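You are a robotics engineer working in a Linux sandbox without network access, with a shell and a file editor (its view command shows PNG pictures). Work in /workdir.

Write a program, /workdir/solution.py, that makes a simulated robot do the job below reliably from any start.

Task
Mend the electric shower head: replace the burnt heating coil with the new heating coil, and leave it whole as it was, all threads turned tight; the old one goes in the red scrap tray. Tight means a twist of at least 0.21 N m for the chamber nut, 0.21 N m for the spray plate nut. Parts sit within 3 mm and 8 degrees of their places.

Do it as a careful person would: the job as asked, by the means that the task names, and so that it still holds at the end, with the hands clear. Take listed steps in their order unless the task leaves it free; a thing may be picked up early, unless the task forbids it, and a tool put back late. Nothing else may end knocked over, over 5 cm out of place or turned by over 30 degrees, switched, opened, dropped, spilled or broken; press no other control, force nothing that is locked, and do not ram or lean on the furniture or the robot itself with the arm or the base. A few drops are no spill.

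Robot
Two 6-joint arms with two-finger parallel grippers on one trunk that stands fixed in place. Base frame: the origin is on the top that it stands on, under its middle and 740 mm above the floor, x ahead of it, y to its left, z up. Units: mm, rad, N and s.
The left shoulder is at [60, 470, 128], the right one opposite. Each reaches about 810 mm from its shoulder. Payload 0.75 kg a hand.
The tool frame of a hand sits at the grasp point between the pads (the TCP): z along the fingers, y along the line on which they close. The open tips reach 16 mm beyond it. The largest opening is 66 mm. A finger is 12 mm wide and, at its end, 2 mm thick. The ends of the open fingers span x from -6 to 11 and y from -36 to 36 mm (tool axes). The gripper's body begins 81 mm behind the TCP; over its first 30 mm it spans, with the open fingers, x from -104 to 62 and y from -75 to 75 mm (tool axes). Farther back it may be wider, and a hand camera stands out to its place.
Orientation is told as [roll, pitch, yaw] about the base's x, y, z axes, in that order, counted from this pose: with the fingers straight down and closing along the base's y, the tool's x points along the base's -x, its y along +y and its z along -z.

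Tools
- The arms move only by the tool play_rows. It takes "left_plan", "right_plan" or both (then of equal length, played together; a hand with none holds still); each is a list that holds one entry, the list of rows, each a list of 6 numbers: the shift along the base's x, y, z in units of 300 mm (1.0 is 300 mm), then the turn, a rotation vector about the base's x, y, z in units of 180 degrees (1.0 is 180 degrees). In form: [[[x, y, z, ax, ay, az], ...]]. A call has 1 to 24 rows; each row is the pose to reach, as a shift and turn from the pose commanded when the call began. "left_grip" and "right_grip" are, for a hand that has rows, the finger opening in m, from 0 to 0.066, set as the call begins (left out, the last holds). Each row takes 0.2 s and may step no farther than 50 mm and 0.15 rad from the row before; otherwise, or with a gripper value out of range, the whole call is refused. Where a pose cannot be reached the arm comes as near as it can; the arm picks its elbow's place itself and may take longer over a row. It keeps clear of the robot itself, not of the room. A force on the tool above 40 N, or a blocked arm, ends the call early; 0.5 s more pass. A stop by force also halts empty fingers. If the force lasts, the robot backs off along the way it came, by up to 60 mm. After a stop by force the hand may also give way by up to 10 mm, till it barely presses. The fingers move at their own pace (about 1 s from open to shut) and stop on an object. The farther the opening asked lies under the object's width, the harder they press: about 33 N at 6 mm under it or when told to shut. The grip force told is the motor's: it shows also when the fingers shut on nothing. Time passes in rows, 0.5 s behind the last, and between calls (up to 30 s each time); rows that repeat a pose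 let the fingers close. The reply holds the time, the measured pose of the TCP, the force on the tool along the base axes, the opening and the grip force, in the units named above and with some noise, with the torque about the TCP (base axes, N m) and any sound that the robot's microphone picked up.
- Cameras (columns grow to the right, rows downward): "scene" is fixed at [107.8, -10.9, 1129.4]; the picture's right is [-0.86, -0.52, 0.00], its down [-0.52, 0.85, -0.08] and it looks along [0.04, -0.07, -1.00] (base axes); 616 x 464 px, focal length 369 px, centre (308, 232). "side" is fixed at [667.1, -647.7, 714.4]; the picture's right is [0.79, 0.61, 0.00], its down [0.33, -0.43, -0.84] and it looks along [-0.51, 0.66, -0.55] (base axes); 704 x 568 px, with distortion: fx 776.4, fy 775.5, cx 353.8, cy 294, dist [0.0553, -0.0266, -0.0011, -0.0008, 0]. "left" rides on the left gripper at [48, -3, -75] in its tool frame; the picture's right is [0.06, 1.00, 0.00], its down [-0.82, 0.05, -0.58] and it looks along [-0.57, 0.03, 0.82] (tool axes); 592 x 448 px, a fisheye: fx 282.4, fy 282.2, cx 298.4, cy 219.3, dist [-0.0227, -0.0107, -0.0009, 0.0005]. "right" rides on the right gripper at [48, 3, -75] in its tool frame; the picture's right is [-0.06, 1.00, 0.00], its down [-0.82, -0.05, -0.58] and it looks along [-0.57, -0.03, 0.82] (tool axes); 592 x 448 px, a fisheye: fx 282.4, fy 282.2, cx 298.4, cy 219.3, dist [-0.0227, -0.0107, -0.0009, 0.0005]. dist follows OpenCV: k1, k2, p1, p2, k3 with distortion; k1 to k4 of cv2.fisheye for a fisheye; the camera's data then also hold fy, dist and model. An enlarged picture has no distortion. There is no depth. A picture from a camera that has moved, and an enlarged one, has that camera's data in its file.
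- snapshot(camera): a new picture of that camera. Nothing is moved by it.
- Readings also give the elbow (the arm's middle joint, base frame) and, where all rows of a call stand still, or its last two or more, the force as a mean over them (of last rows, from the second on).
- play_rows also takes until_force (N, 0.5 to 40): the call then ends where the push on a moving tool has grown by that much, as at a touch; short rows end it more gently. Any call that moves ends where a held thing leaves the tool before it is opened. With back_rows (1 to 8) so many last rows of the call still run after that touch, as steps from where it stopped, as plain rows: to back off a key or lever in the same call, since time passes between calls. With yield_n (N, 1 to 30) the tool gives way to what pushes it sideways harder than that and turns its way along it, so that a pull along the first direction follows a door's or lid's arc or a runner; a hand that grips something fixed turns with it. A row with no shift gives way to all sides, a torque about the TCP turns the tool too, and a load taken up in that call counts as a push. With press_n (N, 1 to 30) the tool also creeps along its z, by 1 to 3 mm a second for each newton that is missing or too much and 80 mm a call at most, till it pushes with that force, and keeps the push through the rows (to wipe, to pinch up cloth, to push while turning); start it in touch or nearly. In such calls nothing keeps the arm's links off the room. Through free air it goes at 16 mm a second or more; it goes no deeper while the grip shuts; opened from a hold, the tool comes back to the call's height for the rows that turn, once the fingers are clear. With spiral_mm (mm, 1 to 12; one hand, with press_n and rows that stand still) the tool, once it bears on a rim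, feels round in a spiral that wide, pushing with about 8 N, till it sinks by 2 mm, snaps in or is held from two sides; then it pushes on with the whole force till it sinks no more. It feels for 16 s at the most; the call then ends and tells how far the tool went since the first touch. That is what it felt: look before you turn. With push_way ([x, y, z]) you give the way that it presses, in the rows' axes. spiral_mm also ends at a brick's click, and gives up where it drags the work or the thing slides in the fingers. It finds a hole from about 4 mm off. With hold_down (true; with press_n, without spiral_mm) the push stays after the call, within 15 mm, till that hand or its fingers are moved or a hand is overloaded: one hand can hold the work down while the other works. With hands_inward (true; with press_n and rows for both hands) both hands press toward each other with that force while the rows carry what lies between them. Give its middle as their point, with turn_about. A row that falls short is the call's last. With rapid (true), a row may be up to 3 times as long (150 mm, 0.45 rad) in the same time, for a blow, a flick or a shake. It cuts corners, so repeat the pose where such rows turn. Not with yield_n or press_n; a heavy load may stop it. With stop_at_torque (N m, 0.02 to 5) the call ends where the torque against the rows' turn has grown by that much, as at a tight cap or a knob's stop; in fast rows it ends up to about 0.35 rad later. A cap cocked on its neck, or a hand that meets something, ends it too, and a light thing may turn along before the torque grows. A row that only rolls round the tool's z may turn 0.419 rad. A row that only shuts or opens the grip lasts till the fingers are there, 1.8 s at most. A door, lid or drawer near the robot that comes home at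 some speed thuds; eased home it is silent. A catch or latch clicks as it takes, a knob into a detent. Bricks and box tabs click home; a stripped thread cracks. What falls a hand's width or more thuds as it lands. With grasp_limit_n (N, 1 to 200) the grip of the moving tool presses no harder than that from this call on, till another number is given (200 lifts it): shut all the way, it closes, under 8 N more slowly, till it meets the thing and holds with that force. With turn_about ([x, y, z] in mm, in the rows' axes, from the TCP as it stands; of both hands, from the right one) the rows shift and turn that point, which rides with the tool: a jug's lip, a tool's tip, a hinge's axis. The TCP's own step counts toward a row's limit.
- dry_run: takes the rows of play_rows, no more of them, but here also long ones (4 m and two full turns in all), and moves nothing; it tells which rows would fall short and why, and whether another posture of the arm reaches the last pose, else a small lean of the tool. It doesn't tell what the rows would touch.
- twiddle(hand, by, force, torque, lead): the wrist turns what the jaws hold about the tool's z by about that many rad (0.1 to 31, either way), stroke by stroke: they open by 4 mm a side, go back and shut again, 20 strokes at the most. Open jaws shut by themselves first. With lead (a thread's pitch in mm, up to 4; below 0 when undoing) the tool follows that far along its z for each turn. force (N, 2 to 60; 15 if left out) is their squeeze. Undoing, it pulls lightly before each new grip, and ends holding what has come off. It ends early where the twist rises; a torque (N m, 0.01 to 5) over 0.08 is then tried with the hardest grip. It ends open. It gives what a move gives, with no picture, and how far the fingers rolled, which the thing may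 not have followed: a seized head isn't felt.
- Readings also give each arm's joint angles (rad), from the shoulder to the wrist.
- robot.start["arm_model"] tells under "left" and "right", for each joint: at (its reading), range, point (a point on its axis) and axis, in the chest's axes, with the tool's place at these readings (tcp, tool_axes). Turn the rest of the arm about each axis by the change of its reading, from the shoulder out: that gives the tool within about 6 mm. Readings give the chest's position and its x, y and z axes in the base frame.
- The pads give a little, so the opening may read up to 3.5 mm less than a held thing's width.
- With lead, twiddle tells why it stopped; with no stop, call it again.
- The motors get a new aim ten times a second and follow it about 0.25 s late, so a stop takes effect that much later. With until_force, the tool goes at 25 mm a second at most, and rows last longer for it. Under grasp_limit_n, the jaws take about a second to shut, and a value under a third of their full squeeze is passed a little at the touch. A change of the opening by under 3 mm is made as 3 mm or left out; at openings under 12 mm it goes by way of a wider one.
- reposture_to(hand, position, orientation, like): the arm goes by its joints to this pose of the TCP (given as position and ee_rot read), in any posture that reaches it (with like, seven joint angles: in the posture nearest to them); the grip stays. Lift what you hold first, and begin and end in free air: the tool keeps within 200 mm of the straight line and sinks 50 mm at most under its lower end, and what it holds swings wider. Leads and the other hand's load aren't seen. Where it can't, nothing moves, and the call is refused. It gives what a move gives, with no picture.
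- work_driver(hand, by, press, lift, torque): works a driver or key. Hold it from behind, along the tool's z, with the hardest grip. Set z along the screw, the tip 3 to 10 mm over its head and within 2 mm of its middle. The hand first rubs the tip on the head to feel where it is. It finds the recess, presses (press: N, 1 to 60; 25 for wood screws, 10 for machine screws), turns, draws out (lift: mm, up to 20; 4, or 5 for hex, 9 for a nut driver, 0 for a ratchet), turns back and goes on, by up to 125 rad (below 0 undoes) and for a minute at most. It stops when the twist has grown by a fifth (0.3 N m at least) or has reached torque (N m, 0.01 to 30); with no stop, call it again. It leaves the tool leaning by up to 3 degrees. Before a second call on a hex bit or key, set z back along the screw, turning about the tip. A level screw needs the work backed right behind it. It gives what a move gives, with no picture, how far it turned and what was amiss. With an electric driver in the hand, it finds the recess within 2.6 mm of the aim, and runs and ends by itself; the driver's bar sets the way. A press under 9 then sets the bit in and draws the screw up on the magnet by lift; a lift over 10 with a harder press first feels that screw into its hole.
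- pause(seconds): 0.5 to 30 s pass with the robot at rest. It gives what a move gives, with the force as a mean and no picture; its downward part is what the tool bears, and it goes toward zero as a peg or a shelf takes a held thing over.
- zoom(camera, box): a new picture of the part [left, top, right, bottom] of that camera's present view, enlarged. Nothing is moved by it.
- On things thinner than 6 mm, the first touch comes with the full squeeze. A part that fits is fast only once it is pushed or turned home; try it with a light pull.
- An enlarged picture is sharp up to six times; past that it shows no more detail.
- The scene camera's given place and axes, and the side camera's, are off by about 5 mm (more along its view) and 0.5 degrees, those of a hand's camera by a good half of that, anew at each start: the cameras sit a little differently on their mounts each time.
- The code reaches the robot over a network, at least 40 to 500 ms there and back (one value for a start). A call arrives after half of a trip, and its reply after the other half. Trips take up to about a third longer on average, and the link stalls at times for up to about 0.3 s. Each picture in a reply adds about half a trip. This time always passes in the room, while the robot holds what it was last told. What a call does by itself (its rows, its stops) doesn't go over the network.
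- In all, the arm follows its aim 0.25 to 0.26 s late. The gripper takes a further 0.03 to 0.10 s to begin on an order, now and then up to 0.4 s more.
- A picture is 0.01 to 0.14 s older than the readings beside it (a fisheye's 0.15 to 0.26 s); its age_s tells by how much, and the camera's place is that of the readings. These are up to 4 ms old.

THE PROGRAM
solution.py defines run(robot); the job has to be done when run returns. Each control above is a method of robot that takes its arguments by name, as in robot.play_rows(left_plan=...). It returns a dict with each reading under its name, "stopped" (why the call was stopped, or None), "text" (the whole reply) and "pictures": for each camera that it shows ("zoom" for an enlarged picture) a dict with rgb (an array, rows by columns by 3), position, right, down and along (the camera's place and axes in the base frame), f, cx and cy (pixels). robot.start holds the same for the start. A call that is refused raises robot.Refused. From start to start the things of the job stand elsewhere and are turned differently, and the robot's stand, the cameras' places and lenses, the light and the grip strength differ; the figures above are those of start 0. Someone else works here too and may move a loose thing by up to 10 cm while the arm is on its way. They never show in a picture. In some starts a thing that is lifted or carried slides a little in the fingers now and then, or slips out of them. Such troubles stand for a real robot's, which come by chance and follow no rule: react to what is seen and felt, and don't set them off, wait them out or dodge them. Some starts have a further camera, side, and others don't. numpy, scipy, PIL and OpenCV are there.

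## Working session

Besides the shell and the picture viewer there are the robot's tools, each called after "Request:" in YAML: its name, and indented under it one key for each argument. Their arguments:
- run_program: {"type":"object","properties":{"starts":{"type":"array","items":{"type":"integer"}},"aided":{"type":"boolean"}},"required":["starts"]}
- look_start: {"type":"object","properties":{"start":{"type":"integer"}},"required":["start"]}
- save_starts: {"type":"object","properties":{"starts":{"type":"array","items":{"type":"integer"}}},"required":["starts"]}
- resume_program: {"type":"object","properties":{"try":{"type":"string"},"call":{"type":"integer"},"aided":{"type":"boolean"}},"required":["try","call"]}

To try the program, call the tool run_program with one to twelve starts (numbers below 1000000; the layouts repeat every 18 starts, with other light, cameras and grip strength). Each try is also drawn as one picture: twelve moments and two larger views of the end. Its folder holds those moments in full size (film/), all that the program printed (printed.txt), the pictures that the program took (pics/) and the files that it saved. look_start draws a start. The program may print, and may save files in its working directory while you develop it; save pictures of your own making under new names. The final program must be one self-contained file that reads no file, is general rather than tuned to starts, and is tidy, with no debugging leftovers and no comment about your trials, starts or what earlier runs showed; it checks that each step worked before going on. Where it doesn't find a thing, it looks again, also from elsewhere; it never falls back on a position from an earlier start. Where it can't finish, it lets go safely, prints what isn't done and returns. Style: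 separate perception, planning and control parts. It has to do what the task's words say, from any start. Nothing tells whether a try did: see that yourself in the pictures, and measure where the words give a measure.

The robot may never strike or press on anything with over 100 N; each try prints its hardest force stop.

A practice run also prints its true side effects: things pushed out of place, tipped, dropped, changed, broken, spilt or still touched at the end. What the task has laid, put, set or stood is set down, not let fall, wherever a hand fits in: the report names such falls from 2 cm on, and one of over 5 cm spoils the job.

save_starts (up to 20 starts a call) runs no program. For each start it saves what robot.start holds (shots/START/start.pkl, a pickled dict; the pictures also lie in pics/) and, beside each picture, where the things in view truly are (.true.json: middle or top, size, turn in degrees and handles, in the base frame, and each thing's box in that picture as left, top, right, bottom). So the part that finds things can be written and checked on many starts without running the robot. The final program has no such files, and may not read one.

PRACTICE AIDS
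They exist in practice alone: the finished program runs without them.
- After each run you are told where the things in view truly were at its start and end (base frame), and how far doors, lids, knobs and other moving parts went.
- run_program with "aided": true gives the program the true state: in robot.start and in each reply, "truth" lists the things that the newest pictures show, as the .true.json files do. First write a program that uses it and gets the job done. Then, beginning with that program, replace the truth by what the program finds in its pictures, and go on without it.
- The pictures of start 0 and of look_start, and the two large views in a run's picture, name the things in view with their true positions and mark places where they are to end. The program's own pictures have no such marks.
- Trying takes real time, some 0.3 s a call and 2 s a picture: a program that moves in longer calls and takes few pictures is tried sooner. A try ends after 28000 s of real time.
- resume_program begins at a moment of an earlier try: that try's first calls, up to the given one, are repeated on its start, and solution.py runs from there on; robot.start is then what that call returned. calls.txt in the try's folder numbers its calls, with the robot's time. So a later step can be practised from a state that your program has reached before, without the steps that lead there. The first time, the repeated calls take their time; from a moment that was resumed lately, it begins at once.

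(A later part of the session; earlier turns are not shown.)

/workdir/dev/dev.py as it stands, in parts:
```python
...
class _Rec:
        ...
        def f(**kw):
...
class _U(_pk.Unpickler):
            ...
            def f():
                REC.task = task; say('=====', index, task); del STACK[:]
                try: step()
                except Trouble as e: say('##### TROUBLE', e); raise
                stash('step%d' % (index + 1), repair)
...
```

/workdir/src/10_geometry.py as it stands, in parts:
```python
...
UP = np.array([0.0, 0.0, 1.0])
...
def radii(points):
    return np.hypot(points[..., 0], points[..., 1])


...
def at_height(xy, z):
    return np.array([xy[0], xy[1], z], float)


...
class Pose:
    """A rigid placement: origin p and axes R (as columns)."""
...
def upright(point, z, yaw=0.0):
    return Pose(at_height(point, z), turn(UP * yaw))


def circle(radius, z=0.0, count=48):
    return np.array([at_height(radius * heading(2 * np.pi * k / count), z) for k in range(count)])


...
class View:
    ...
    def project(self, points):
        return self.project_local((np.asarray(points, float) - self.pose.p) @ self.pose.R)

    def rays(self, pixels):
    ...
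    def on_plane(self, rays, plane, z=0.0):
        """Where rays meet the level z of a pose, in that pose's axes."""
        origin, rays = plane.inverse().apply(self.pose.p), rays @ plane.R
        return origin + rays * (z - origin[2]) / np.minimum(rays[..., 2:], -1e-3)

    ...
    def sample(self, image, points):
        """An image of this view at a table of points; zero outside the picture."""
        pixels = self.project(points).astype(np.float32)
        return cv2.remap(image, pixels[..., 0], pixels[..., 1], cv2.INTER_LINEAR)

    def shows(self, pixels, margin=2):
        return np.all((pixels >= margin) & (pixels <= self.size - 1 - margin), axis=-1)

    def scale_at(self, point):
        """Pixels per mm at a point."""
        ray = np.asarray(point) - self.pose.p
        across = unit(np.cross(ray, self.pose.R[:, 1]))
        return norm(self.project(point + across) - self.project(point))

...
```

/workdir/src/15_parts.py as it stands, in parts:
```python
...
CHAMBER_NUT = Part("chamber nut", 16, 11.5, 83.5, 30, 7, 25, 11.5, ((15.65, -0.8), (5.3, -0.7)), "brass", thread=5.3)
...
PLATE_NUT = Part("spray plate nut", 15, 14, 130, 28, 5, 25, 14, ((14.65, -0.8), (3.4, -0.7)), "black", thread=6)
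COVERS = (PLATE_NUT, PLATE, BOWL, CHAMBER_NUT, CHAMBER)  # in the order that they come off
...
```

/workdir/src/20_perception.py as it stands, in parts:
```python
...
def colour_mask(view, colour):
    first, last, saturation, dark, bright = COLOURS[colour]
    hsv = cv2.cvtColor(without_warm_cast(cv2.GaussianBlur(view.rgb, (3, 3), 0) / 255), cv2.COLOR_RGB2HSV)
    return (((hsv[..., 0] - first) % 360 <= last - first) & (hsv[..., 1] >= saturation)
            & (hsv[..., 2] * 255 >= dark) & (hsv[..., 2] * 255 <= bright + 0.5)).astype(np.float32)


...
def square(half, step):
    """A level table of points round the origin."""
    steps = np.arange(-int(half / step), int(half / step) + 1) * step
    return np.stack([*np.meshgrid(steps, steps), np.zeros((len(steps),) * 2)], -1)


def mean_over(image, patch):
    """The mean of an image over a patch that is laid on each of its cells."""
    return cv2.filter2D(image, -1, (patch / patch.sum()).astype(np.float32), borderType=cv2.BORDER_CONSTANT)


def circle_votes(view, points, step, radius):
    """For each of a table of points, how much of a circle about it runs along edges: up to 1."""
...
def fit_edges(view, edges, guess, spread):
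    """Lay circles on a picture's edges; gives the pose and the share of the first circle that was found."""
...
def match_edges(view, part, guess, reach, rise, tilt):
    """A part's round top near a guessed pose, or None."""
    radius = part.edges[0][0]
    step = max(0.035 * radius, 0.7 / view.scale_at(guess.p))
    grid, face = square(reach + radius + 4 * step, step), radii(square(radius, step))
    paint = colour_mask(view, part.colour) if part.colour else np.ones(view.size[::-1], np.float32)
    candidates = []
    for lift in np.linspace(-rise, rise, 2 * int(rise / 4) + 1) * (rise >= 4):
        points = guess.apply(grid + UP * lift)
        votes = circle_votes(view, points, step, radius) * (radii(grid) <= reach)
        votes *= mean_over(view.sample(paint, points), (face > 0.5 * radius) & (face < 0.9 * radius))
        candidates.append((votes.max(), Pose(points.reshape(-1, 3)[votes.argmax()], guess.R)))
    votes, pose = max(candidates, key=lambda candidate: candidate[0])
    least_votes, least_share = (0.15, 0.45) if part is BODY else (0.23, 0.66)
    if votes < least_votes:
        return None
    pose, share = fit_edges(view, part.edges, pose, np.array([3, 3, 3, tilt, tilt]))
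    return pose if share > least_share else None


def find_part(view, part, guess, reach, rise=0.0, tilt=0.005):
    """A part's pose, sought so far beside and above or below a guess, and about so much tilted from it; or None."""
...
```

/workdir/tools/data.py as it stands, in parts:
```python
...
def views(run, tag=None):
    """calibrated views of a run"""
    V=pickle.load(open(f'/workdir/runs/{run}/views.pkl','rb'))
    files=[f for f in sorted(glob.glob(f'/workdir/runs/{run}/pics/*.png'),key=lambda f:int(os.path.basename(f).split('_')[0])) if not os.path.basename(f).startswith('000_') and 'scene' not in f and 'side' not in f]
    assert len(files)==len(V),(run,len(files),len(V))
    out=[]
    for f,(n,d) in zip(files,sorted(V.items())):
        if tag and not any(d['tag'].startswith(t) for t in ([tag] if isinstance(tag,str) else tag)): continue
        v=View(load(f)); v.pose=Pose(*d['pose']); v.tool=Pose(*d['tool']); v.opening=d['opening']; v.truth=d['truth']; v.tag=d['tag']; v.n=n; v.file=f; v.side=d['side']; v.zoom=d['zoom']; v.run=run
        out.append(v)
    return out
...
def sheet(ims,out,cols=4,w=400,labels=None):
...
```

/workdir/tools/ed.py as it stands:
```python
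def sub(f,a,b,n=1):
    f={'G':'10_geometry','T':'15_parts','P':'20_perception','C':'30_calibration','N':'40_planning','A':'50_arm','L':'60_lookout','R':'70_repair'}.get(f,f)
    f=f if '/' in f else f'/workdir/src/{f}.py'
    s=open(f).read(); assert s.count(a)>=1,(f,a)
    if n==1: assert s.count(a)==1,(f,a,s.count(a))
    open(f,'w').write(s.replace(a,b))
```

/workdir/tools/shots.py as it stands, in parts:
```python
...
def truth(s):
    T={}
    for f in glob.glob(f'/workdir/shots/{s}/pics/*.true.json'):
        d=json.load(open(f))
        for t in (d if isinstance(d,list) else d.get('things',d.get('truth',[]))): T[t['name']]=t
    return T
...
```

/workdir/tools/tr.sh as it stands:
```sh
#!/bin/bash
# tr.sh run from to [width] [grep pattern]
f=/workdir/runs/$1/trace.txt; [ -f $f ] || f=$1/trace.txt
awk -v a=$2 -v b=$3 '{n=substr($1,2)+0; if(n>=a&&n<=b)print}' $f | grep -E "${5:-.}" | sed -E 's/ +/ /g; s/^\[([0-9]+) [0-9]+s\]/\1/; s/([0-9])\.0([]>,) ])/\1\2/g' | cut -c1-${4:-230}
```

```bash
cd /workdir && cat build.sh; ./build.sh dev "FIRST, LAST = 11, 12; ATTEMPTS = 2" runs/030_start16/state_0600_step11.pkl && tail -3 solution.py && grep -n "^FIRST\|ATTEMPTS" solution.py | cut -c1-120; sed -n '598,603p' runs/030_start16/calls.txt | cut -c1-160
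```

```text
#!/bin/bash
# build.sh final | build.sh dev ["python settings"] [state.pkl]
cd /workdir
if [ "$1" = final ]; then cat src/*.py > solution.py; else
cat src/*.py dev/dev.py > solution.py; echo "$2" >> solution.py
if [ -n "$3" ]; then python3 -c "
import sys,zlib,base64
print('STATE_B64 = %r' % base64.b64encode(zlib.compress(open('$3','rb').read())).decode())" >> solution.py; fi; fi
python3 -c "import ast;ast.parse(open('solution.py').read())"
        REC.dump()
FIRST, LAST = 11, 12; ATTEMPTS = 2
STATE_B64 = 'eJztnHlAE8cex8OpglakVn1W+7AeqFXrQVGpOquogAgq3gqFkAQ2ELIxB5eAoKKg0aIsVmtVrPdZra1VPDbeVlER1Fpb76cWL1BrRUF8u9ndQCCBJELIppk/yO7M7Py+n9/M/Pa3CUmybVbBRZay+E2xTkS7yp0kMBLDE7vAPDbXJRThxqFEra2QHcVDNTTK7Tk8oVTMQ4PQrl4QjxzKS+FCHUBjIeUBT24r4cdTvb6iG7kK6iCERfWyiWPHoHjDLeW53FbKF0hRXyu5QxiCSIOliCg4XjkGi0WPEUIbsBKiOIJM3kwiEuPycJWhSIyAUA/bVK2E7ZRC+LeoQWQZ1MEgSgjcSNlhejJVrzrwTaY6NPFScEjZsIMvC3ZUV6Xq1kypyRE3z45zEQnYUh6lSK2K0iOgrQjocbrXpseD7oDr4WVr1aPqRupxEvJiiEmU8oXhLhyET7upej2ljBraC+pBj+ilrsyTrh9GHwyvpGxaMq3MilQGDaS7jVX3VPNKbnERyqSUsGrVlK5gehgRPYPt1HUNoTsMpg96VNI1QaHVY6pupC4HCUfMFrlIcRWUpMo1cht8aaJqc6iIpF3mpK5IJXkyTY4LmUwJIY19IOZxXaoZrFpbZdFUGKyyaKgd4gVNpS0PZFW3rMEFqm6kqg8rb34Bjx0m4NHTo7GJ0jfThdLnQwmFQrLV9MXT+mAX9clU6qNEa9Kn6kbqcxawhVKeWOgiQiRSfJ+zxdzKsUtTs3r0is6jBk6iPKkIpzxQOXoJafNiBXXgTvcio5diEglKRy9WteilgEMoAzzaFc38fIh9KRGxxTzlzqsAIPZltXrKuf1Y9EC0mJbqk6+KtarJ/7TS5E/VPvmqbqRzm3CQaHyCqR1J+7RSrborhRQgFDeWEijLq+7KQbSxL+kDetfp7spoiDYQohLsTQQSVRiD2VGhPDEdSKpWaw1w3uqO9E6m6+kDnwpH0je+SgHOnR4nAFJzpCNluKor1erVnQnRFoUUK9SGdlMlZ0K0QVXI61rFmdOhWpxZMfv0pbjoQit8a4XKxEKppjuGphY6MNEzowpMA9RdWuM9A+KqXEqtTTqQekEjK9ThLsWDM0cg8Qjgidh8MTquWwrpVrY4SoLKGxFNQ8VRqno7MRKK4B62CRjhiY4jHMjFvW8r4IXhlQ6RfCEvCkfh4Jd+QFzqW1GhGhlGiAlrTDSPRSQ8VYOVCJW3EsqiRHG9gjmImNcrSiaQ8tli5R2iabCYx0GEEqlYxpGimajcTtkTVyjkkl0y8SlJRT2tQtH5aADa1dfK1yYVhVPldlxpnIhHXGIdNgBNTyNbbeRWg1B/f/9R7/Ci/OPLkqKh6Z5tzuXi5XgsFKYsidC3K/DyKwKheLPcKgCF58LzCUtwusqOr808FF6S5ul9Kqb3uQ/fFWFWg/2BVwEE1kxeeqXkl8Wg7fS+f6C3ATjWyWNy2bsi0D38wKK38iDsVpMO2TP2LcY4e5K2pEUFYSfurdnqhF9P2JKFyu1FCF8olWgwaU+aTPfMUMpt6k8ulpBEqB9RXoyHNNcHk68fTiWx2Ilke3E85EbUHxCT53Aief3/ZkLhhBf+iSXPBVT/kASy/x+x5Dh8qv8lGekmOwk/XKhRd6pSdW9yBRZj1Cuo8lqtXjmqLTuWV7MzqA2YrP5aDKLmPOy83y4Uyy4++fgN7n96p2qr71S089TrB0XgwPMN47PsQkHioM/KJ2XtAb9eKMhlubGxsgzhlBK8/8rAvqJR16ZjO7u1szneMwOsa7G4hzwxCKzrOPnyP+VFlOx4nhipwRfNNrJL0paHAqSZICtkxi7sHnvtFbeiEhBX2KVP4+2BWMeeWb90/O4NaPN4XtTCvpHKxSG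3F/Cj+FqWhjXpjZCMtG5LhiONFdQrNCzr28F5Dm+xwO2bj7jJXwBWwMoB+2+uBcEzw3ySrzWGqvY/xt0aMiHgLXZFkl968hurau3UKm2MZy8yAZe4GVTfGiRjG22rkXSQgIcvFjIiTOLzYlQRwUYcHor6y21FRJioHjHgFM0GF6vvdHipxn3e+dg0/q6DodDsIOHNqbd9oTTbP5vf2StUSoKXadvlV9I9vcN6dRzofvwpOPnTms1/7MwFC3aLV73kHQf7z00K6bHiIpjTzrrIo3UhVhL0d59u529jaZ8jycWL+4DX0aPGRKXeAZwjQe3D2jykd7ldGMJhCzQ4z5p0npMyEG2cQTpt3QzSafQtrpbLVovJHTo1ktqZUQiXJ8DDZhhfAvPiiNjN5UukGoaxJYdxWdI83n3bkG8w1+z0XbcLU7GlZ2d5Y4l+WNmWZ/l+oRC1xpU3Us1a8Ong1zodTmOtya2nsCJfKec44q7hh4rxWwgiROXNiSXgWamGXglx8Ey5gxQRcIOjEJlQqsdiIVZnxpvUsEElXhCr3Tpu9kf2ioNP4hLyHgUoal4K+JXeB95cabXSeydwXL/iWGC7h9iB7JHTy8LuYM98B7tuflYExjYbPsH/3mbAyej0MHnIWrDq0NM/i+cCsL/tqJQPkDvYoaEtOg7o+hDQAZ8nFiNiTbu6OSk1dkP0xKfdYDHms6B/h1XLY7C9zQdEPigNBZPf/ZS/vdEm7JV127MHZqYCdv7m/pt9MjBWOdr/Nvojds3uwaovFi4EJxZ8/FlSh+fYwVPfcfYnB2JHLn7fXRISgEFjBrR9cM0KZL44fTU15xzW8WJBW5+gUpB99Pgwx7bXaYF2EgGbE6lpon3tyd0Rwhqw94ucjgIs+emyKRe+EwFWdIqvg2s4YLWOBV8XhGMfWR/NGHAlAYOH3Oxypx2CsUq4mYluHABDETJHp2yQ5bzV7Z7TIuDyNiLHoz0XJIcV2KYFJoOEMLdZSe0k5HqzwzMm4gHERoQ/OOIBBGFz8UBhFy5mS0R6TD6utw0LmvrN7czHGMvtxXe93X/DFNFzkpPsn4Da48DQhYd2XdpUiPH/d+LD7i53weKfp9u1GeENzhS9sPkMP092OXCrYFMhmO08bjGr/SjwZPQia875T7CAw9jWufvGgZWThh8tr7jb2yFSGA+i1XIuWAZHj4Nj8NSLHw7jOzVOW2oFJ+q37JW38MxYMq7YxCiUAWOIqJYISOQ5hd0L3Lvjys/seNbSxT0Ue33m+x4/3JEDvtWa1skbQ7EWORL5I/z++PeuH172ZCHYzLIpaL8bcszhSHGLvcMQ7MIQG7aLihxepUeCo9CS4CjoWwpRnbt9OpWYJCiUrxepp+Q8MZnXnYxVKBObVglkvyNUvvdPNNl/P1W/hUp8yqIVytce0aR31tea2lRNabS9Kn0Ab9Mhq6lSisHr7SW3f96dj7lcTT148NunquxFW33M0BOtm4mfgn03Bw3zW5EPxvkP/bV7kxwQeLNDFtFflpEzhOj/ovzM6r+LRoJhNx/swuYsBmG2s0c27oAA12XvPmj8jsxq4B+1eyDl8cunX7/KB697XJhzYM8yLCtxsu27P16BUzn7FtkXjwTu0ekPd1iVgt9GH/79/sl80gP7Gz6TgRU6JzCKygkMfKp67gKf9Ydz9QtEQzOWzgn3ZUNv/nHr9OHNcQrH35vKJzQW65CQdJnZN+hu/lNs2/Lb9tdluWBojw9abvI9Bj6WbWN93fsi2JHttOZG70LgPXDvH0nHboPZ6/KDvRIl4HhOWcdG8B0QNuix8wc96YQEvqVfKgI/0C8HgZ9WZB9w8fslHvArzbbLtWYUEdb4aQ2JRMRgvD3CnuikVzBNC7+UklmE5xCvRkx+nGMFCf5buHO99XgdcohzH9+d+XvpTmzjnhbOqz9+iP2dPSntFp5DtBr2yayy4iKQ0Hjs9T0Tt2DX47889tmVtdjxu5G+b8pZ2CKHBNkcPIdoN3aE1X1XOoeIaIVL154/DH3TcWz8wXXAfv2D+IFlccBxeWYAsjcC63eyb7Ml7uuw0vM3vB71SMXW3MhxvjlkNfjPhYkuL1KKsRbPO8+Ze9ZasVKSlz3B7SUWdTn74vPZCNbKdVDnTAkAmVNSR3VM8cLSEz7d0XW2E4RZc4r/XHYD/LU+Fsw8b6OgxLXXKK4ieWBvXrYxhcXHFLxxS37NCMNurV2y7H5fIbb5bL/oK0+l2JukiIPSzFjwiX2bR8MvBADWVbvfg4JGYFdYk79p2WkFYO17OK11h7mgmOt8cLZbGObx0+now2sWANEXtzfkOkUpfRTRiZhcW4mQLUIjuuDH/hGuek83qzs8sdj3LsiYOXfDJp9C7PQ0n8NXbV1qu3fi0+3R9LPvXRc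dAy4tEY+k1UXYAGen+zY7loLmAVnF19cUYVnOjpe/X3gMK2J1PX+liQhwXk7wKDs6DvP4ZzvvxxaZ2FPP3W0zy+l7Z0R/wqMSudUMLU+YuFd7eyy51w98+hI8unS1ZUrgMTDxRNHe3rNsofl/2eQtWLgc5F9+ciJw7x2s18ObbjLfteQTpl0MnyuFUS/Ig3wnRG4njSGeFLzAti2ZR/3kZ+WNJFJEJOLhaRgLz8TY/KgaJARv33JyW+eX4N7SHq1H7TsCLqy/6P5FlC2UtXz0n392WAFSynu++7HvXSyzz4YkUVNKQhN8zGBeLJsjRdNw1LMaFw9tId1j/0eSVS+xa4lbf+zT+Bo4Ee/6YkS/F6CP58CMtPRNoM2U0z5uUSVgrtubnP0TM8mlkG+l/BCFJIwoIM5A+vPsE+zLuyIuEYHgMvHnSo2GeSP/W9514UvMNiPb++eS38Cr7s2SbNu9AM/Td0MHTm0ALdoHb5L5lYCy0tLyEe0Xkoav40MSTAPx13mo3D4GEUcST9ASuT2MKB+mlU34MuXxhMTbm/jaHI0gkYhMqp4Xzoh4SPSzC+UJOTDxljLecZjymO62Sm4bLuZziXfrQtkanxgLfAvmKZ/TQvtUfoMsQdMbZMMKd2jOR+qnWFWU6jWaizHl6V80aK2VyLSRNIitncikmTRo1YXIWEwGmNEk1YSQDLCmUatuSMZgMsTc+yAZgckQc0xC0s2eZqE6g9UzUDV9BhLpMUtGR6rdoDahOiPVO5OeBnUXbkJINVqsXa4JMOllsWadOiPVM1PNdqsf1oKkW2koJD2LXkMxA0mfmMcUJL0Kw5AaOoWoB6KGDuR1j9Tg96aGQqpHpnogauiV12BI9cdU90i63nSZhdSwTPVC1LC7qX6IdBrXNJGUI6iNps/AJoZUFyObFFIdDc04JF0eG00Gqa6GZyRSzeMzE0m7gfrhqcli3bnXmDha7NU1kkFvvL9HUTdTX0wVY9eldh0NVVVdZ0QGfdxomJ2qEquqrjskIxWNErXNGzOQtKxwTdPGLCQdujCISQeFDCMyEMmkmcwPyUAik0fSoYsFqUFL7fIYh1R75sU8pFqLGSIxLYjrUsxwmixITChmiPRviQ8Nrek9iwWJEcWCxITyL1l5uny0Wf/CDC6aiGpnMu2p1J/J5JenZiRasgZO099xWpG0UJo+kb5MVabMNIuBSKbMZEEyNyR1PFMthhKZKpPhPKaK9F5EJslkGIdJIxnEZOJIhjCZOpIBUKaPpOURUPu3K5iQ5lXXrLmeqUja6pmFxFIXrLFaI1KDCa69mCESS02wxmotcKZbDEQyZSZtKhnMpFUkc5G0JgRmMU1aqhmMpK2eeUha3xNmMFMN+hhKVPs/ujGPSRd5ZojEtA8MdVPHJCJdP6lkFJJuxQyRqjI1tJw6KRYmRhQzRDLyFxqNUsweySyYLEhMKFbmx0RyWJBMvFgx5l86dC1VZ8kMmMw1PJgVUlUiM2D6FxCZFZIu369mQLGqhtTQit67VF93TGfSQGTiTAZ9p92kkWrTp5nIlJlqEagNyISRataoBcakmTTJ1dpWwW7CRAb+VyiLid/OqhXJpIsZIpnjPBmAZOpMhiCZOJMZIllWngWpYYohSCbOZBCSUZn0tmfySHobNIzIiEz6G7QgGZ9Jf4MWJOMz6W3PcCJzRDISlN7m3gvJKExGRjIGlb6m3puo/vkaGKk+mPQcva6JGh6JCUTavolpHKD6R6rJQD3gGAXJkC8nmRyRls9V6xfE+EjGK/VCZEGyIDUIkQWJCUQWJAtSgxBZkJhAZEFiApEFiQlEFiQmEFmQmEBkQWICkQWJCUQNgFTfRBYkJhBZkJhAZGwkIxBZkJhAZFwkoxBZkJhAZEwkIxH9a5A0fimMuUT69TY9In1/xYAJSPr+BpL5ERnMVP8kWhTqf4XpEen8X1HaLjFxJEOuMT0iw378yKSJDPw9J1MmMuQLCmpXmSCR6te3DLnKVJEMLOZHpDNTQ8vUq5gfkU5MdWIHlaKhslC5Lcxjc1F5Y45A4jEWkfDQcd1S0ES0K5wCz4Xn+7JSUTh9PhqAdvW18rXBT66ke7YZ/9TDb0hPLrTyeFZy77mdocpDwss0XOdrM095pXf0yXPufc/mYs3n+3dw6FUE6Cupc4xur1l6MaDFS8XsOD3EL8HFEwM8zIokRCu+SolU6CYev9Jbzo3Ndij+AUi9v3rlWFykEkmdA7pdR/H2IgGbw5MQeuXNlASjh04YEew/cQI6Tr/5mJM7y3/GxCDo8I6eP/xnmgjyO9N1EC+vF1T7fBzsMHp28bsi0Lfky253p50dUvDtrYNrExDVebsT7UvL8HZ0fE+/stzpGNWOUefg6n1+4hOinURqosLQF2H47OLlTvM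joXlu5e5RQyKhWU1+YeHLTAeEOyVH1heeLgIPwh5d+HXVISw+DUKcvcTY80+2I3tXHwJxj9fOeIa33377IO3bJzAIGt++UcJeEUDOX9otfSvA5vXqwr9dgaBUPWzM5NH6EuRNvrF7lwcfcn6zsU95XxkUn3rr9FTuaB0IvCJPBfx8vQhsmtWnV4rTL2Bt3+U/H174NTi1XDq6yPEXzCnsC9/sG0VgVlD+M7cuMozfuU/L4M8zMJB1a2bpUSHocnHx4EflKoLmhGpP76F+w0YEGLKa/pZ9PqH83kCoMK+RzT2WEBLnPOzjEtVFB5B2W38Pfoe7MvBu5pxBGVsPT426+ddXY3xU57muzstL8fY9mwdOuHwmBFDtGHWO/XXx0as3FVPRlFA9ZvTwYM8xPnpNB7HNeQe+dL2QHQn9J+/Og07fRSq+en7vZVGLkbVQENu8cPj0i8SaT3LqlNf/ddLhiIuNeh5aEIjR5yPbjColKO9bv773LLADRrXT5+DzoA25ZSoKmXKnI2IpT4zCEjhRP4qC6B6P524MgUSvswb/xnLVMdISFM6SW73Xe9wH/f023L9k+0AVrKhzQLfrGmklfCnPgEjLYnEp0Z30EM8p+Tz6eMsz2DJe73adJlTcJqhzjG7XJvudsqgWkgMH4QuCBQihO00WOh/t9X+gZtR1'
1428:ATTEMPTS = 4
1458:            if not any(self.attempt(task, step) for _ in range(ATTEMPTS)):
1837:FIRST, LAST, EXTRA, PRE = 0, 99, None, None
1980:FIRST, LAST = 11, 12; ATTEMPTS = 2
598 1205.3 s play_rows
599 1207.0 s play_rows
600 1207.3 s zoom
601 1208.0 s zoom
602 1209.5 s play_rows
603 1212.7 s play_rows
```

Request:
resume_program:
  try: "030_start16"
  call: 600
  aided: true

```text
start 16: the program ran to its end; ended at 1366 s after 80 calls; force stops 0; side effects: none; picture: runs/031_start16/film.png
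truly, at the start (base frame, mm): shower head body middle [161.0, 33.0, 64.0], turned -44.0 degrees; spreader bowl middle [145.0, 16.0, 74.0], turned -44.0 degrees; spray plate middle [145.0, 16.0, 103.0], turned -44.0 degrees; new heating coil middle [26.0, -224.0, 29.0], turned -92.0 degrees; spray plate nut middle [145.0, 16.0, 123.0], turned -44.0 degrees; scrap tray top [228.0, -221.0, 4.0], turned -95.0 degrees; red scrap tray middle [228.0, -221.0, 13.0], turned -95.0 degrees; shower head leaflet middle [434.0, -51.0, 133.0], turned -100.0 degrees; lantern post board middle [365.0, 490.0, -184.0], turned -90.0 degrees
truly, at the end (base frame, mm): shower head body middle [168.0, -9.0, 64.0], turned 167.0 degrees; heating chamber middle [173.0, 13.0, 47.0], turned 169.0 degrees; spreader bowl middle [207.0, 345.0, 28.0], turned -155.0 degrees; spray plate middle [228.0, 224.0, 13.0], turned -173.0 degrees; new heating coil middle [173.0, 14.0, 45.0], turned -106.0 degrees; chamber nut middle [-24.0, 268.0, 6.0], turned -114.0 degrees; spray plate nut middle [124.0, 265.0, 7.0], turned -83.0 degrees; burnt heating coil middle [226.0, -221.0, 24.0], turned 160.0 degrees; scrap tray top [228.0, -221.0, 4.0], turned -95.0 degrees; red scrap tray middle [228.0, -221.0, 13.0], turned -95.0 degrees
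While trying to put the chamber nut back: the left hand has missed its grip
While trying to put the chamber nut back: the chamber nut isn't to be seen
Not done: put the chamber nut back
```

```bash
cd /workdir && ls runs/031_start16 && ls runs/031_start16/pics | head -60 && cat tools/lib.py | head -40
```

```text
calls.txt
film
film.png
log.pkl
pics
printed.txt
solution.py
trace.txt
views.pkl
658_zoom.json
658_zoom.png
659_zoom.json
659_zoom.png
663_zoom.json
663_zoom.png
681_zoom.json
681_zoom.png
682_right.json
682_right.png
692_zoom.json
692_zoom.png
696_zoom.json
696_zoom.png
698_zoom.json
698_zoom.png
700_zoom.json
700_zoom.png
703_zoom.json
703_zoom.png
704_zoom.json
704_zoom.png
705_zoom.json
705_zoom.png
706_zoom.json
706_zoom.png
707_zoom.json
707_zoom.png
708_zoom.json
708_zoom.png
709_zoom.json
709_zoom.png
711_zoom.json
711_zoom.png
712_zoom.json
712_zoom.png
713_zoom.json
713_zoom.png
714_zoom.json
714_zoom.png
715_zoom.json
715_zoom.png
716_zoom.json
716_zoom.png
717_zoom.json
717_zoom.png
719_zoom.json
719_zoom.png
720_zoom.json
720_zoom.png
721_zoom.json
721_zoom.png
722_zoom.json
722_zoom.png
724_zoom.json
724_zoom.png
725_zoom.json
725_zoom.png
726_zoom.json
726_zoom.png
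import glob, json, pickle, numpy as np
from PIL import Image
np.set_printoptions(suppress=True, precision=2, linewidth=200)
for _f in sorted(glob.glob('/workdir/src/*.py')): exec(compile(open(_f).read(), _f, 'exec'))
def load(path):
    p=json.load(open(path.replace('.png','.json'))); p['rgb']=np.array(Image.open(path).convert('RGB')); return p
def told(r,side):
    roll,pitch,yaw=r[side+'_ee_rot']
    return Pose(r[side+'_position'],turn([0,0,yaw])@turn([0,pitch,0])@turn([roll,0,0])@FINGERS_DOWN)
```

```bash
cd /workdir && mkdir -p v && python3 - <<'E'
exec(open('tools/data.py').read())
V=views('031_start16')
print([(v.n,v.tag[-40:]) for v in V][:20])
sel=[v for v in V if 692<=v.n<=760][:12]
ims=[]
for v in sel:
    im=v.rgb.copy()
    px=v.project(np.array([-31,267,11.5])); cv2.circle(im,tuple(int(a) for a in px),4,(255,0,255),1)
    ims.append(im)
sheet(ims,'v/a.png',4,380,[str(v.n)+' '+str(v.rgb.shape[:2]) for v in sel])
E
```

```text
Traceback (most recent call last):
  File "<stdin>", line 2, in <module>
  File "<string>", line 7, in views
AssertionError: ('031_start16', 33, 32)
```

View /workdir/v/a.png

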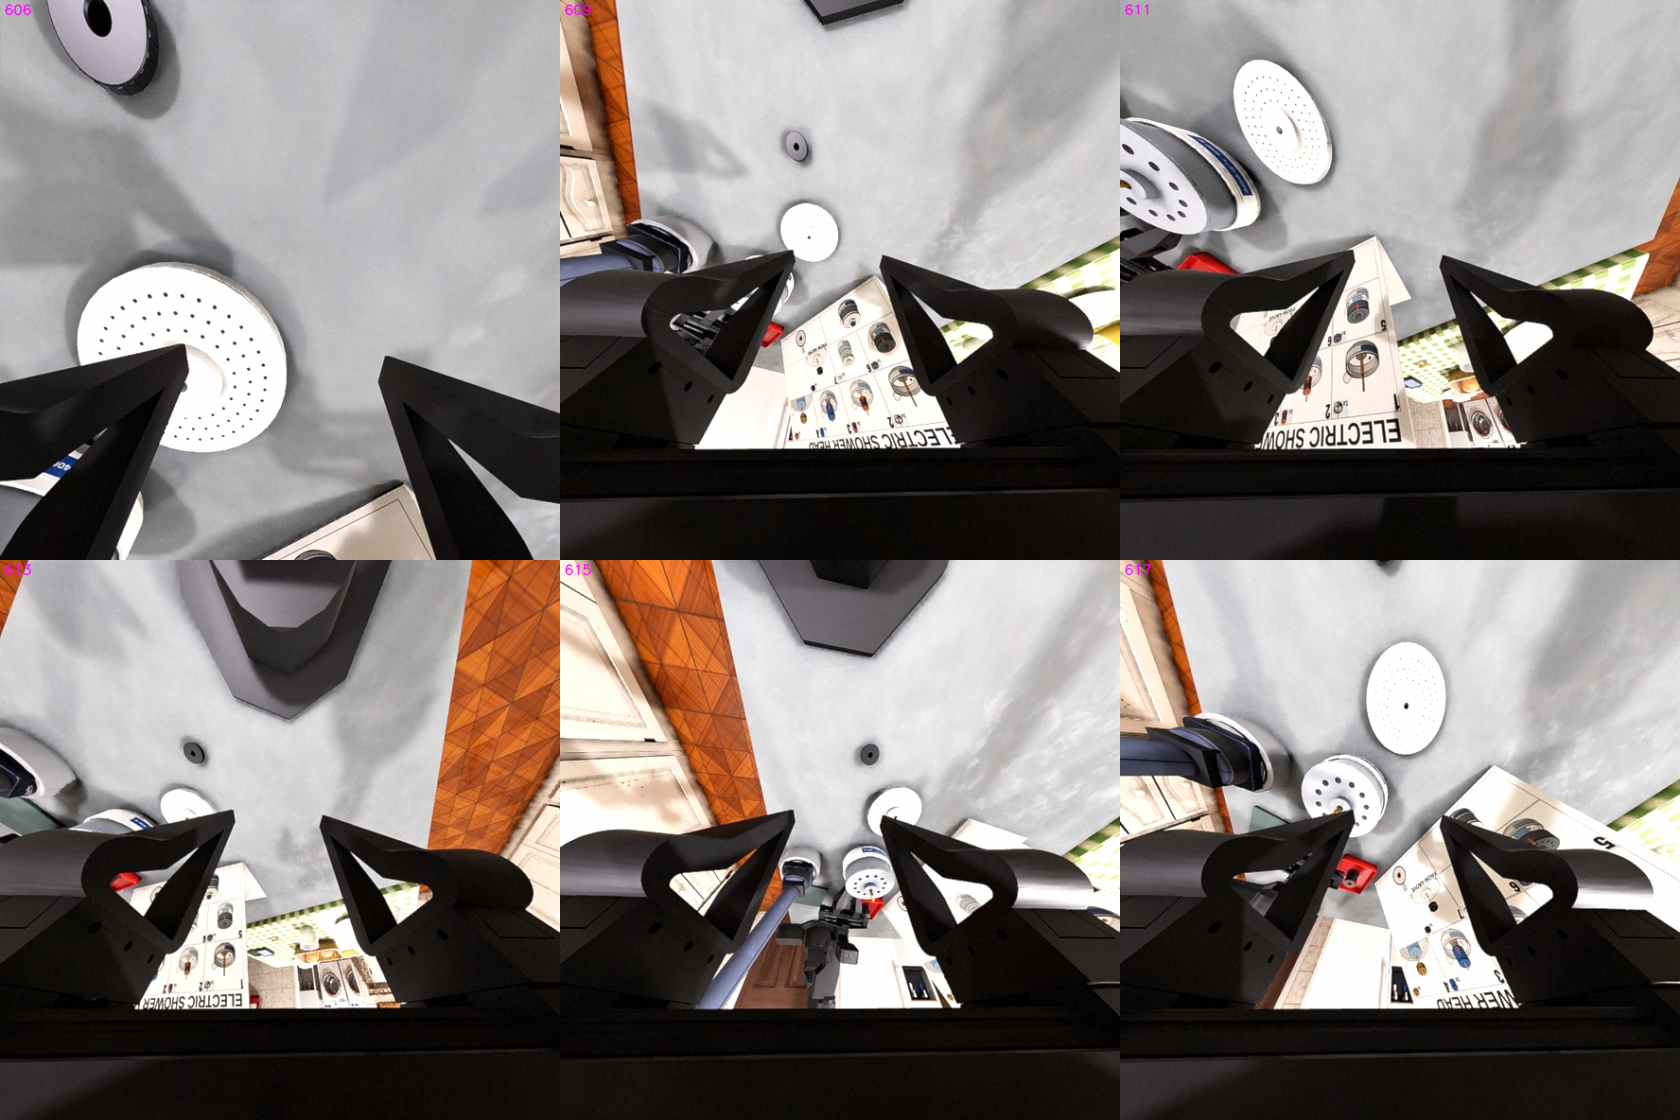

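```bash
cd /workdir && python3 - <<'E'
s=open('tools/data.py').read()
s=s.replace("    assert len(files)==len(V)","    files=files[-len(V):] if len(files)==len(V)+1 else files\n    assert len(files)==len(V)")
open('tools/data.py','w').write(s)
exec(open('tools/data.py').read())
V=views('031_start16')
print([(v.n,v.tag[-40:]) for v in V][:20])
sel=[v for v in V if 636<=v.n<=760][:12]
ims=[]
for v in sel:
    im=v.rgb.copy()
    px=v.project(np.array([-31,267,11.5])); cv2.circle(im,tuple(int(a) for a in px),4,(255,0,255),1)
    ims.append(im)
sheet(ims,'v/a.png',4,380,[str(v.n)+' '+str(v.rgb.shape[:2]) for v in sel])
E
```

```text
[(601, 'put the chamber nut back / '), (605, 'put the chamber nut back / '), (622, 'put the chamber nut back / '), (623, 'put the chamber nut back / '), (633, 'put the chamber nut back / '), (637, 'put the chamber nut back / '), (639, 'put the chamber nut back / '), (641, 'put the chamber nut back / '), (644, 'put the chamber nut back / '), (645, 'put the chamber nut back / '), (646, 'put the chamber nut back / '), (647, 'put the chamber nut back / '), (648, 'put the chamber nut back / '), (649, 'put the chamber nut back / '), (650, 'put the chamber nut back / '), (652, 'put the chamber nut back / '), (653, 'put the chamber nut back / '), (654, 'put the chamber nut back / '), (655, 'put the chamber nut back / '), (656, 'put the chamber nut back / ')]
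```

View /workdir/v/a.png

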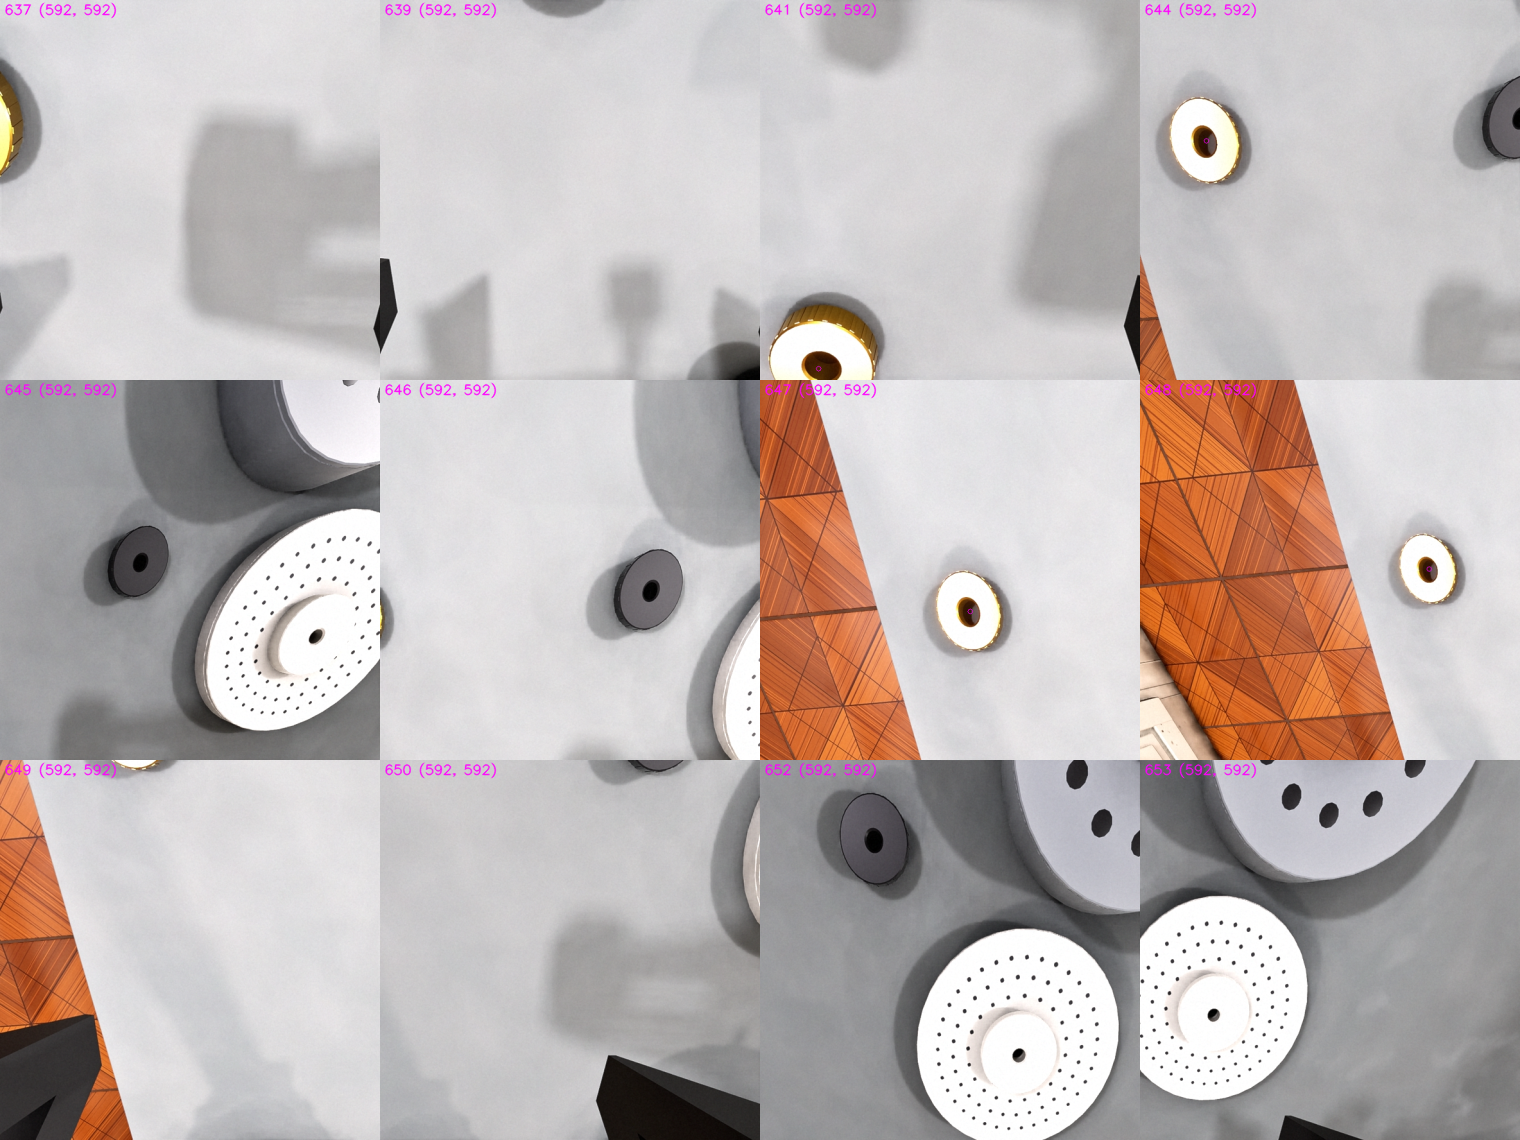

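```bash
cd /workdir && python3 - <<'E'
exec(open('tools/data.py').read())
V=views('031_start16')
for part,name,off in ((CHAMBER_NUT,'chamber nut',[-7,-1]),(PLATE_NUT,'spray plate nut',[-8,-2])):
  for v in V:
    t=v.truth.get(name)
    if not t or not v.zoom: continue
    c=at_height(np.array(t['centre'][:2])+off,part.height)
    if not v.shows(v.project(c),20): continue
    radius=part.edges[0][0]; step=max(0.035*radius,0.7/v.scale_at(c))
    grid=square(10+radius+4*step,step); face=radii(square(radius,step)); paint=colour_mask(v,part.colour)
    pts=c+grid
    o=circle_votes(v,pts,step,radius)*(radii(grid)<10); i=circle_votes(v,pts,step,part.edges[1][0]); p=mean_over(v.sample(paint,pts),(face>0.5*radius)&(face<0.9*radius))
    k=np.unravel_index((o*np.maximum(i,p)).argmax(),o.shape)
    other=PLATE_NUT if part is CHAMBER_NUT else CHAMBER_NUT
    o2=max((circle_votes(v,pts+UP*dz,step,other.edges[0][0])*np.maximum(circle_votes(v,pts+UP*dz,step,other.edges[1][0]),0)*(radii(grid)<10)).max() for dz in (-4,0,4))
    pose,share=fit_edges(v,part.edges,Pose(pts[k]),np.array([3,3,3,.005,.005]))
    print(name,v.n,'outer %.2f inner %.2f paint %.2f'%(o[k],i[k],p[k]),'share %.2f'%share,pose.p,'as other %.2f'%o2)
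E
```

```text
chamber nut 605 outer 0.91 inner 0.96 paint 1.00 share 0.97 [ 25.96 240.78  13.79] as other 0.36
chamber nut 644 outer 0.77 inner 0.94 paint -0.00 share 0.92 [-32.42 266.94  10.42] as other 0.19
chamber nut 647 outer 0.80 inner 0.87 paint -0.00 share 0.87 [-32.03 266.8   11.91] as other 0.19
chamber nut 648 outer 0.81 inner 0.88 paint 0.00 share 0.78 [-31.14 266.3   15.4 ] as other 0.22
spray plate nut 645 outer 0.85 inner 0.92 paint 1.00 share 1.00 [115.51 262.09  15.63] as other 0.27
spray plate nut 646 outer 0.85 inner 0.94 paint 1.00 share 0.95 [115.71 262.05  14.97] as other 0.27
spray plate nut 652 outer 0.79 inner 0.81 paint 1.00 share 0.96 [116.88 261.02  14.99] as other 0.24
spray plate nut 655 outer 0.79 inner 0.85 paint 1.00 share 0.93 [116.98 261.06  15.03] as other 0.24
spray plate nut 656 outer 0.73 inner 0.97 paint 0.23 share 0.79 [117.24 260.8   16.14] as other 0.25
spray plate nut 657 outer 0.65 inner 0.90 paint 0.40 share 0.68 [116.83 260.5   14.6 ] as other 0.19
```

```bash
cd /workdir && cat tools/ed.py && python3 - <<'E'
exec(open('tools/ed.py').read())
sub('P','''        votes = circle_votes(view, points, step, radius) * (radii(grid) <= reach)
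        votes *= mean_over(view.sample(paint, points), (face > 0.5 * radius) & (face < 0.9 * radius))
''','''        likeness = mean_over(view.sample(paint, points), (face > 0.5 * radius) & (face < 0.9 * radius))
        if part.thread:  # glare may hide a nut's colour, but not its bore
            likeness = np.maximum(likeness, 2.5 * circle_votes(view, points, step, part.edges[1][0]) - 1.3)
        votes = circle_votes(view, points, step, radius) * likeness * (radii(grid) <= reach)
''')
E
python3 - <<'E'
exec(open('/workdir/tools/data.py').read())
import time
V=views('031_start16')
for v in V:
    if not v.zoom: continue
    # where does the view centre meet the table?
    c=v.on_plane(v.rays(v.size/2.0),Pose(np.zeros(3)),12)
    out=[]
    for part in (CHAMBER_NUT,PLATE_NUT):
        t=time.time(); f=find_part(v,part,upright(c,part.height),55,4)
        out.append((None if f is None else f.p.round(), round(time.time()-t,1)))
    print(v.n,c.round(),out)
E
```

```text
def sub(f,a,b,n=1):
    f={'G':'10_geometry','T':'15_parts','P':'20_perception','C':'30_calibration','N':'40_planning','A':'50_arm','L':'60_lookout','R':'70_repair'}.get(f,f)
    f=f if '/' in f else f'/workdir/src/{f}.py'
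    s=open(f).read(); assert s.count(a)>=1,(f,a)
    if n==1: assert s.count(a)==1,(f,a,s.count(a))
    open(f,'w').write(s.replace(a,b))
601 [158.  17.  12.] [(None, 0.3), (None, 0.2)]
605 [ 26. 247.  12.] [(array([ 26., 241.,  14.]), 0.2), (array([ 26., 244.,  23.]), 0.3)]
622 [164.  12.  12.] [(None, 0.2), (None, 0.2)]
633 [158.  21.  12.] [(None, 0.2), (None, 0.2)]
637 [ 26. 246.  12.] [(None, 0.3), (None, 0.3)]
639 [ 20. 243.  12.] [(None, 0.2), (None, 0.3)]
641 [ 32. 243.  12.] [(None, 0.3), (None, 0.3)]
644 [ 26. 243.  12.] [(None, 0.2), (None, 0.3)]
645 [145. 256.  12.] [(None, 0.3), (array([116., 262.,  15.]), 0.4)]
646 [ 77. 273.  12.] [(None, 0.4), (array([115., 262.,  16.]), 0.4)]
647 [-37. 283.  12.] [(array([-32., 267.,  12.]), 0.4), (None, 0.3)]
648 [-89. 272.  12.] [(None, 0.3), (None, 0.4)]
649 [-25. 179.  12.] [(None, 0.4), (None, 0.4)]
650 [ 83. 180.  12.] [(None, 0.3), (None, 0.4)]
652 [165. 241.  12.] [(None, 0.3), (array([117., 261.,  15.]), 0.4)]
653 [261. 275.  12.] [(None, 0.4), (None, 0.3)]
654 [237. 317.  12.] [(None, 0.4), (None, 0.4)]
655 [147. 267.  12.] [(None, 0.3), (array([117., 261.,  13.]), 0.4)]
656 [ 59. 221.  12.] [(None, 0.4), (None, 0.4)]
657 [ 91. 177.  12.] [(None, 0.4), (None, 0.3)]
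658 [206. 173.  12.] [(None, 0.4), (None, 0.4)]
660 [ 53. 132.  12.] [(None, 0.3), (None, 0.3)]
661 [168. 134.  12.] [(None, 0.3), (None, 0.3)]
662 [125. 166.  12.] [(None, 0.4), (None, 0.4)]
663 [  9. 160.  12.] [(None, 0.4), (None, 0.3)]
664 [-62. 144.  12.] [(None, 0.2), (None, 0.3)]
665 [ 7. 43. 12.] [(None, 0.4), (None, 0.4)]
666 [112.  37.  12.] [(None, 0.3), (None, 0.4)]
669 [158.  15.  12.] [(None, 0.3), (None, 0.4)]
671 [157.   8.  12.] [(None, 0.3), (None, 0.3)]
673 [166.  13.  12.] [(None, 0.4), (None, 0.3)]
```

```bash
cd /workdir && python3 - <<'E'
exec(open('tools/ed.py').read())
sub('P',"        if part.thread:  # glare may hide a nut's colour, but not its bore","        if part in COVERS:  # glare may hide the colour, but not the bore")
E
./build.sh dev "FIRST, LAST = 11, 18" runs/030_start16/state_0600_step11.pkl
```

```text
(no output)
```

Request:
resume_program:
  try: "030_start16"
  call: 600
  aided: true

```text
start 16: the program ran to its end; ended at 1934 s after 358 calls; force stops 0; side effects: none; picture: runs/032_start16/film.png
truly, at the start (base frame, mm): shower head body middle [161.0, 33.0, 64.0], turned -44.0 degrees; spreader bowl middle [145.0, 16.0, 74.0], turned -44.0 degrees; spray plate middle [145.0, 16.0, 103.0], turned -44.0 degrees; new heating coil middle [26.0, -224.0, 29.0], turned -92.0 degrees; spray plate nut middle [145.0, 16.0, 123.0], turned -44.0 degrees; scrap tray top [228.0, -221.0, 4.0], turned -95.0 degrees; red scrap tray middle [228.0, -221.0, 13.0], turned -95.0 degrees; shower head leaflet middle [434.0, -51.0, 133.0], turned -100.0 degrees; lantern post board middle [365.0, 490.0, -184.0], turned -90.0 degrees
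truly, at the end (base frame, mm): shower head body middle [159.0, 33.0, 64.0], turned -42.0 degrees; heating chamber middle [144.0, 16.0, 47.0], turned 60.0 degrees; spreader bowl middle [145.0, 16.0, 74.0], turned -38.0 degrees; spray plate middle [144.0, 17.0, 103.0], turned -41.0 degrees; chamber nut middle [144.0, 16.0, 78.0], turned 78.0 degrees; spray plate nut middle [144.0, 16.0, 123.0], turned 55.0 degrees; burnt heating coil middle [226.0, -221.0, 24.0], turned 160.0 degrees; scrap tray top [228.0, -221.0, 4.0], turned -95.0 degrees; red scrap tray middle [228.0, -221.0, 13.0], turned -95.0 degrees
While trying to put the chamber nut back: the left hand has missed its grip
The shower head is mended.
```

```bash
cd /workdir && tools/tr.sh 032_start16 600 1000 220 "turns_tight|TROUBLE|=====|stroke|<|heard" | grep -v find_part | grep -E "turns_tight|TROUBLE|=====|stroke|  <" | head -70; cat runs/032_start16/printed.txt
```

```text
600 ===== 11 put the chamber nut back
609 ##### TROUBLE the left hand has missed its grip
617 ===== 11 put the chamber nut back
680 ===== 12 tighten the chamber nut
690 stroke True L@<161.7 9.8 88.3 y-61 t0.2> w31 q6 -2.84 tw -0.08 {body 173 13 0-128 y-103 t0}
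697 stroke False L@<162.4 8.9 87.1 y56 t1.5> w31 q6 -0.80 tw 0.03 {body 173 13 0-128 y-103 t0}
738 turns_tight(chamber nut [161.2 8.5 90.5]) = False -0 5 -1 5 11 8 8 5 6 5 10 6 8 3 5 2 2 4 3 5 9 -2 2 2 -0 7 -1 -1 4 -1 3 1 2 -3{nut 172 13 76-88 y23 t0}{body 172 13 0-129 y-103 t0}
743 stroke True L@<162.4 7.3 91.5 y-61 t0.4> w30 q6 -2.84 tw -0.05 {body 173 13 0-128 y-103 t0}
748 stroke True L@<159.8 9 90.9 y-61 t0.3> w30 q6 -2.84 tw -0.05 {body 171 14 0-128 y-103 t0}
754 stroke True L@<159 10.1 89.2 y-61 t0.3> w30 q6 -2.84 tw -0.05 {body 170 14 0-129 y-103 t0}
760 stroke True L@<161.9 7.9 90.6 y-61 t0.3> w30 q6 -2.84 tw 0.03 {body 172 13 0-128 y-103 t0}
766 stroke False L@<161 9.5 91.4 y39 t0.4> w30 q6 -1.10 tw 0.47 {body 172 13 0-128 y-103 t0}
780 turns_tight(chamber nut [161.2 8.5 90.5]) = True -0 -2 -1 -3 46 64 4{nut 173 13 72-84 y-73 t0}{body 172 13 0-128 y-103 t0}
785 ===== 13 put the spreader bowl back
808 ===== 14 put the spray plate back
836 ===== 15 put the spray plate nut back
858 ===== 16 tighten the spray plate nut
867 stroke True L@<161.3 8.2 132.8 y-62 t0.6> w28 q6 -2.84 tw 0.00 {body 172 13 0-128 y-103 t0}
874 stroke True L@<161.3 8.6 133.8 y-61 t1.6> w28 q6 -2.84 tw -0.02 {body 172 13 0-128 y-103 t0}
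879 stroke True L@<161 10.1 133 y-61 t0.2> w28 q6 -2.84 tw -0.05 {body 172 13 0-129 y-103 t0}
885 stroke True L@<161.4 8.7 135.3 y-61 t0.2> w28 q6 -2.84 tw -0.06 {body 172 13 0-129 y-103 t0}
891 stroke True L@<160.3 9 135.4 y-61 t0.2> w28 q6 -2.84 tw -0.02 {body 172 13 0-128 y-103 t0}
896 stroke True L@<159.4 9.3 134.3 y-61 t0.1> w28 q6 -2.84 tw -0.04 {body 171 14 0-129 y-103 t0}
900 stroke False L@<159.6 9.6 135 y62 t0.1> w28 q6 -0.69 tw 0.21 {body 171 14 0-128 y-103 t0}
919 turns_tight(spray plate nut [160.3 8.8 135]) = True -1 3 -0 3 17 17 16 22 26 25 31 35 4{nut 171 14 116-130 y-96 t0}{body 171 14 0-128 y-103 t0}
924 ===== 17 put the head back in its place
While trying to put the chamber nut back: the left hand has missed its grip
The shower head is mended.
```

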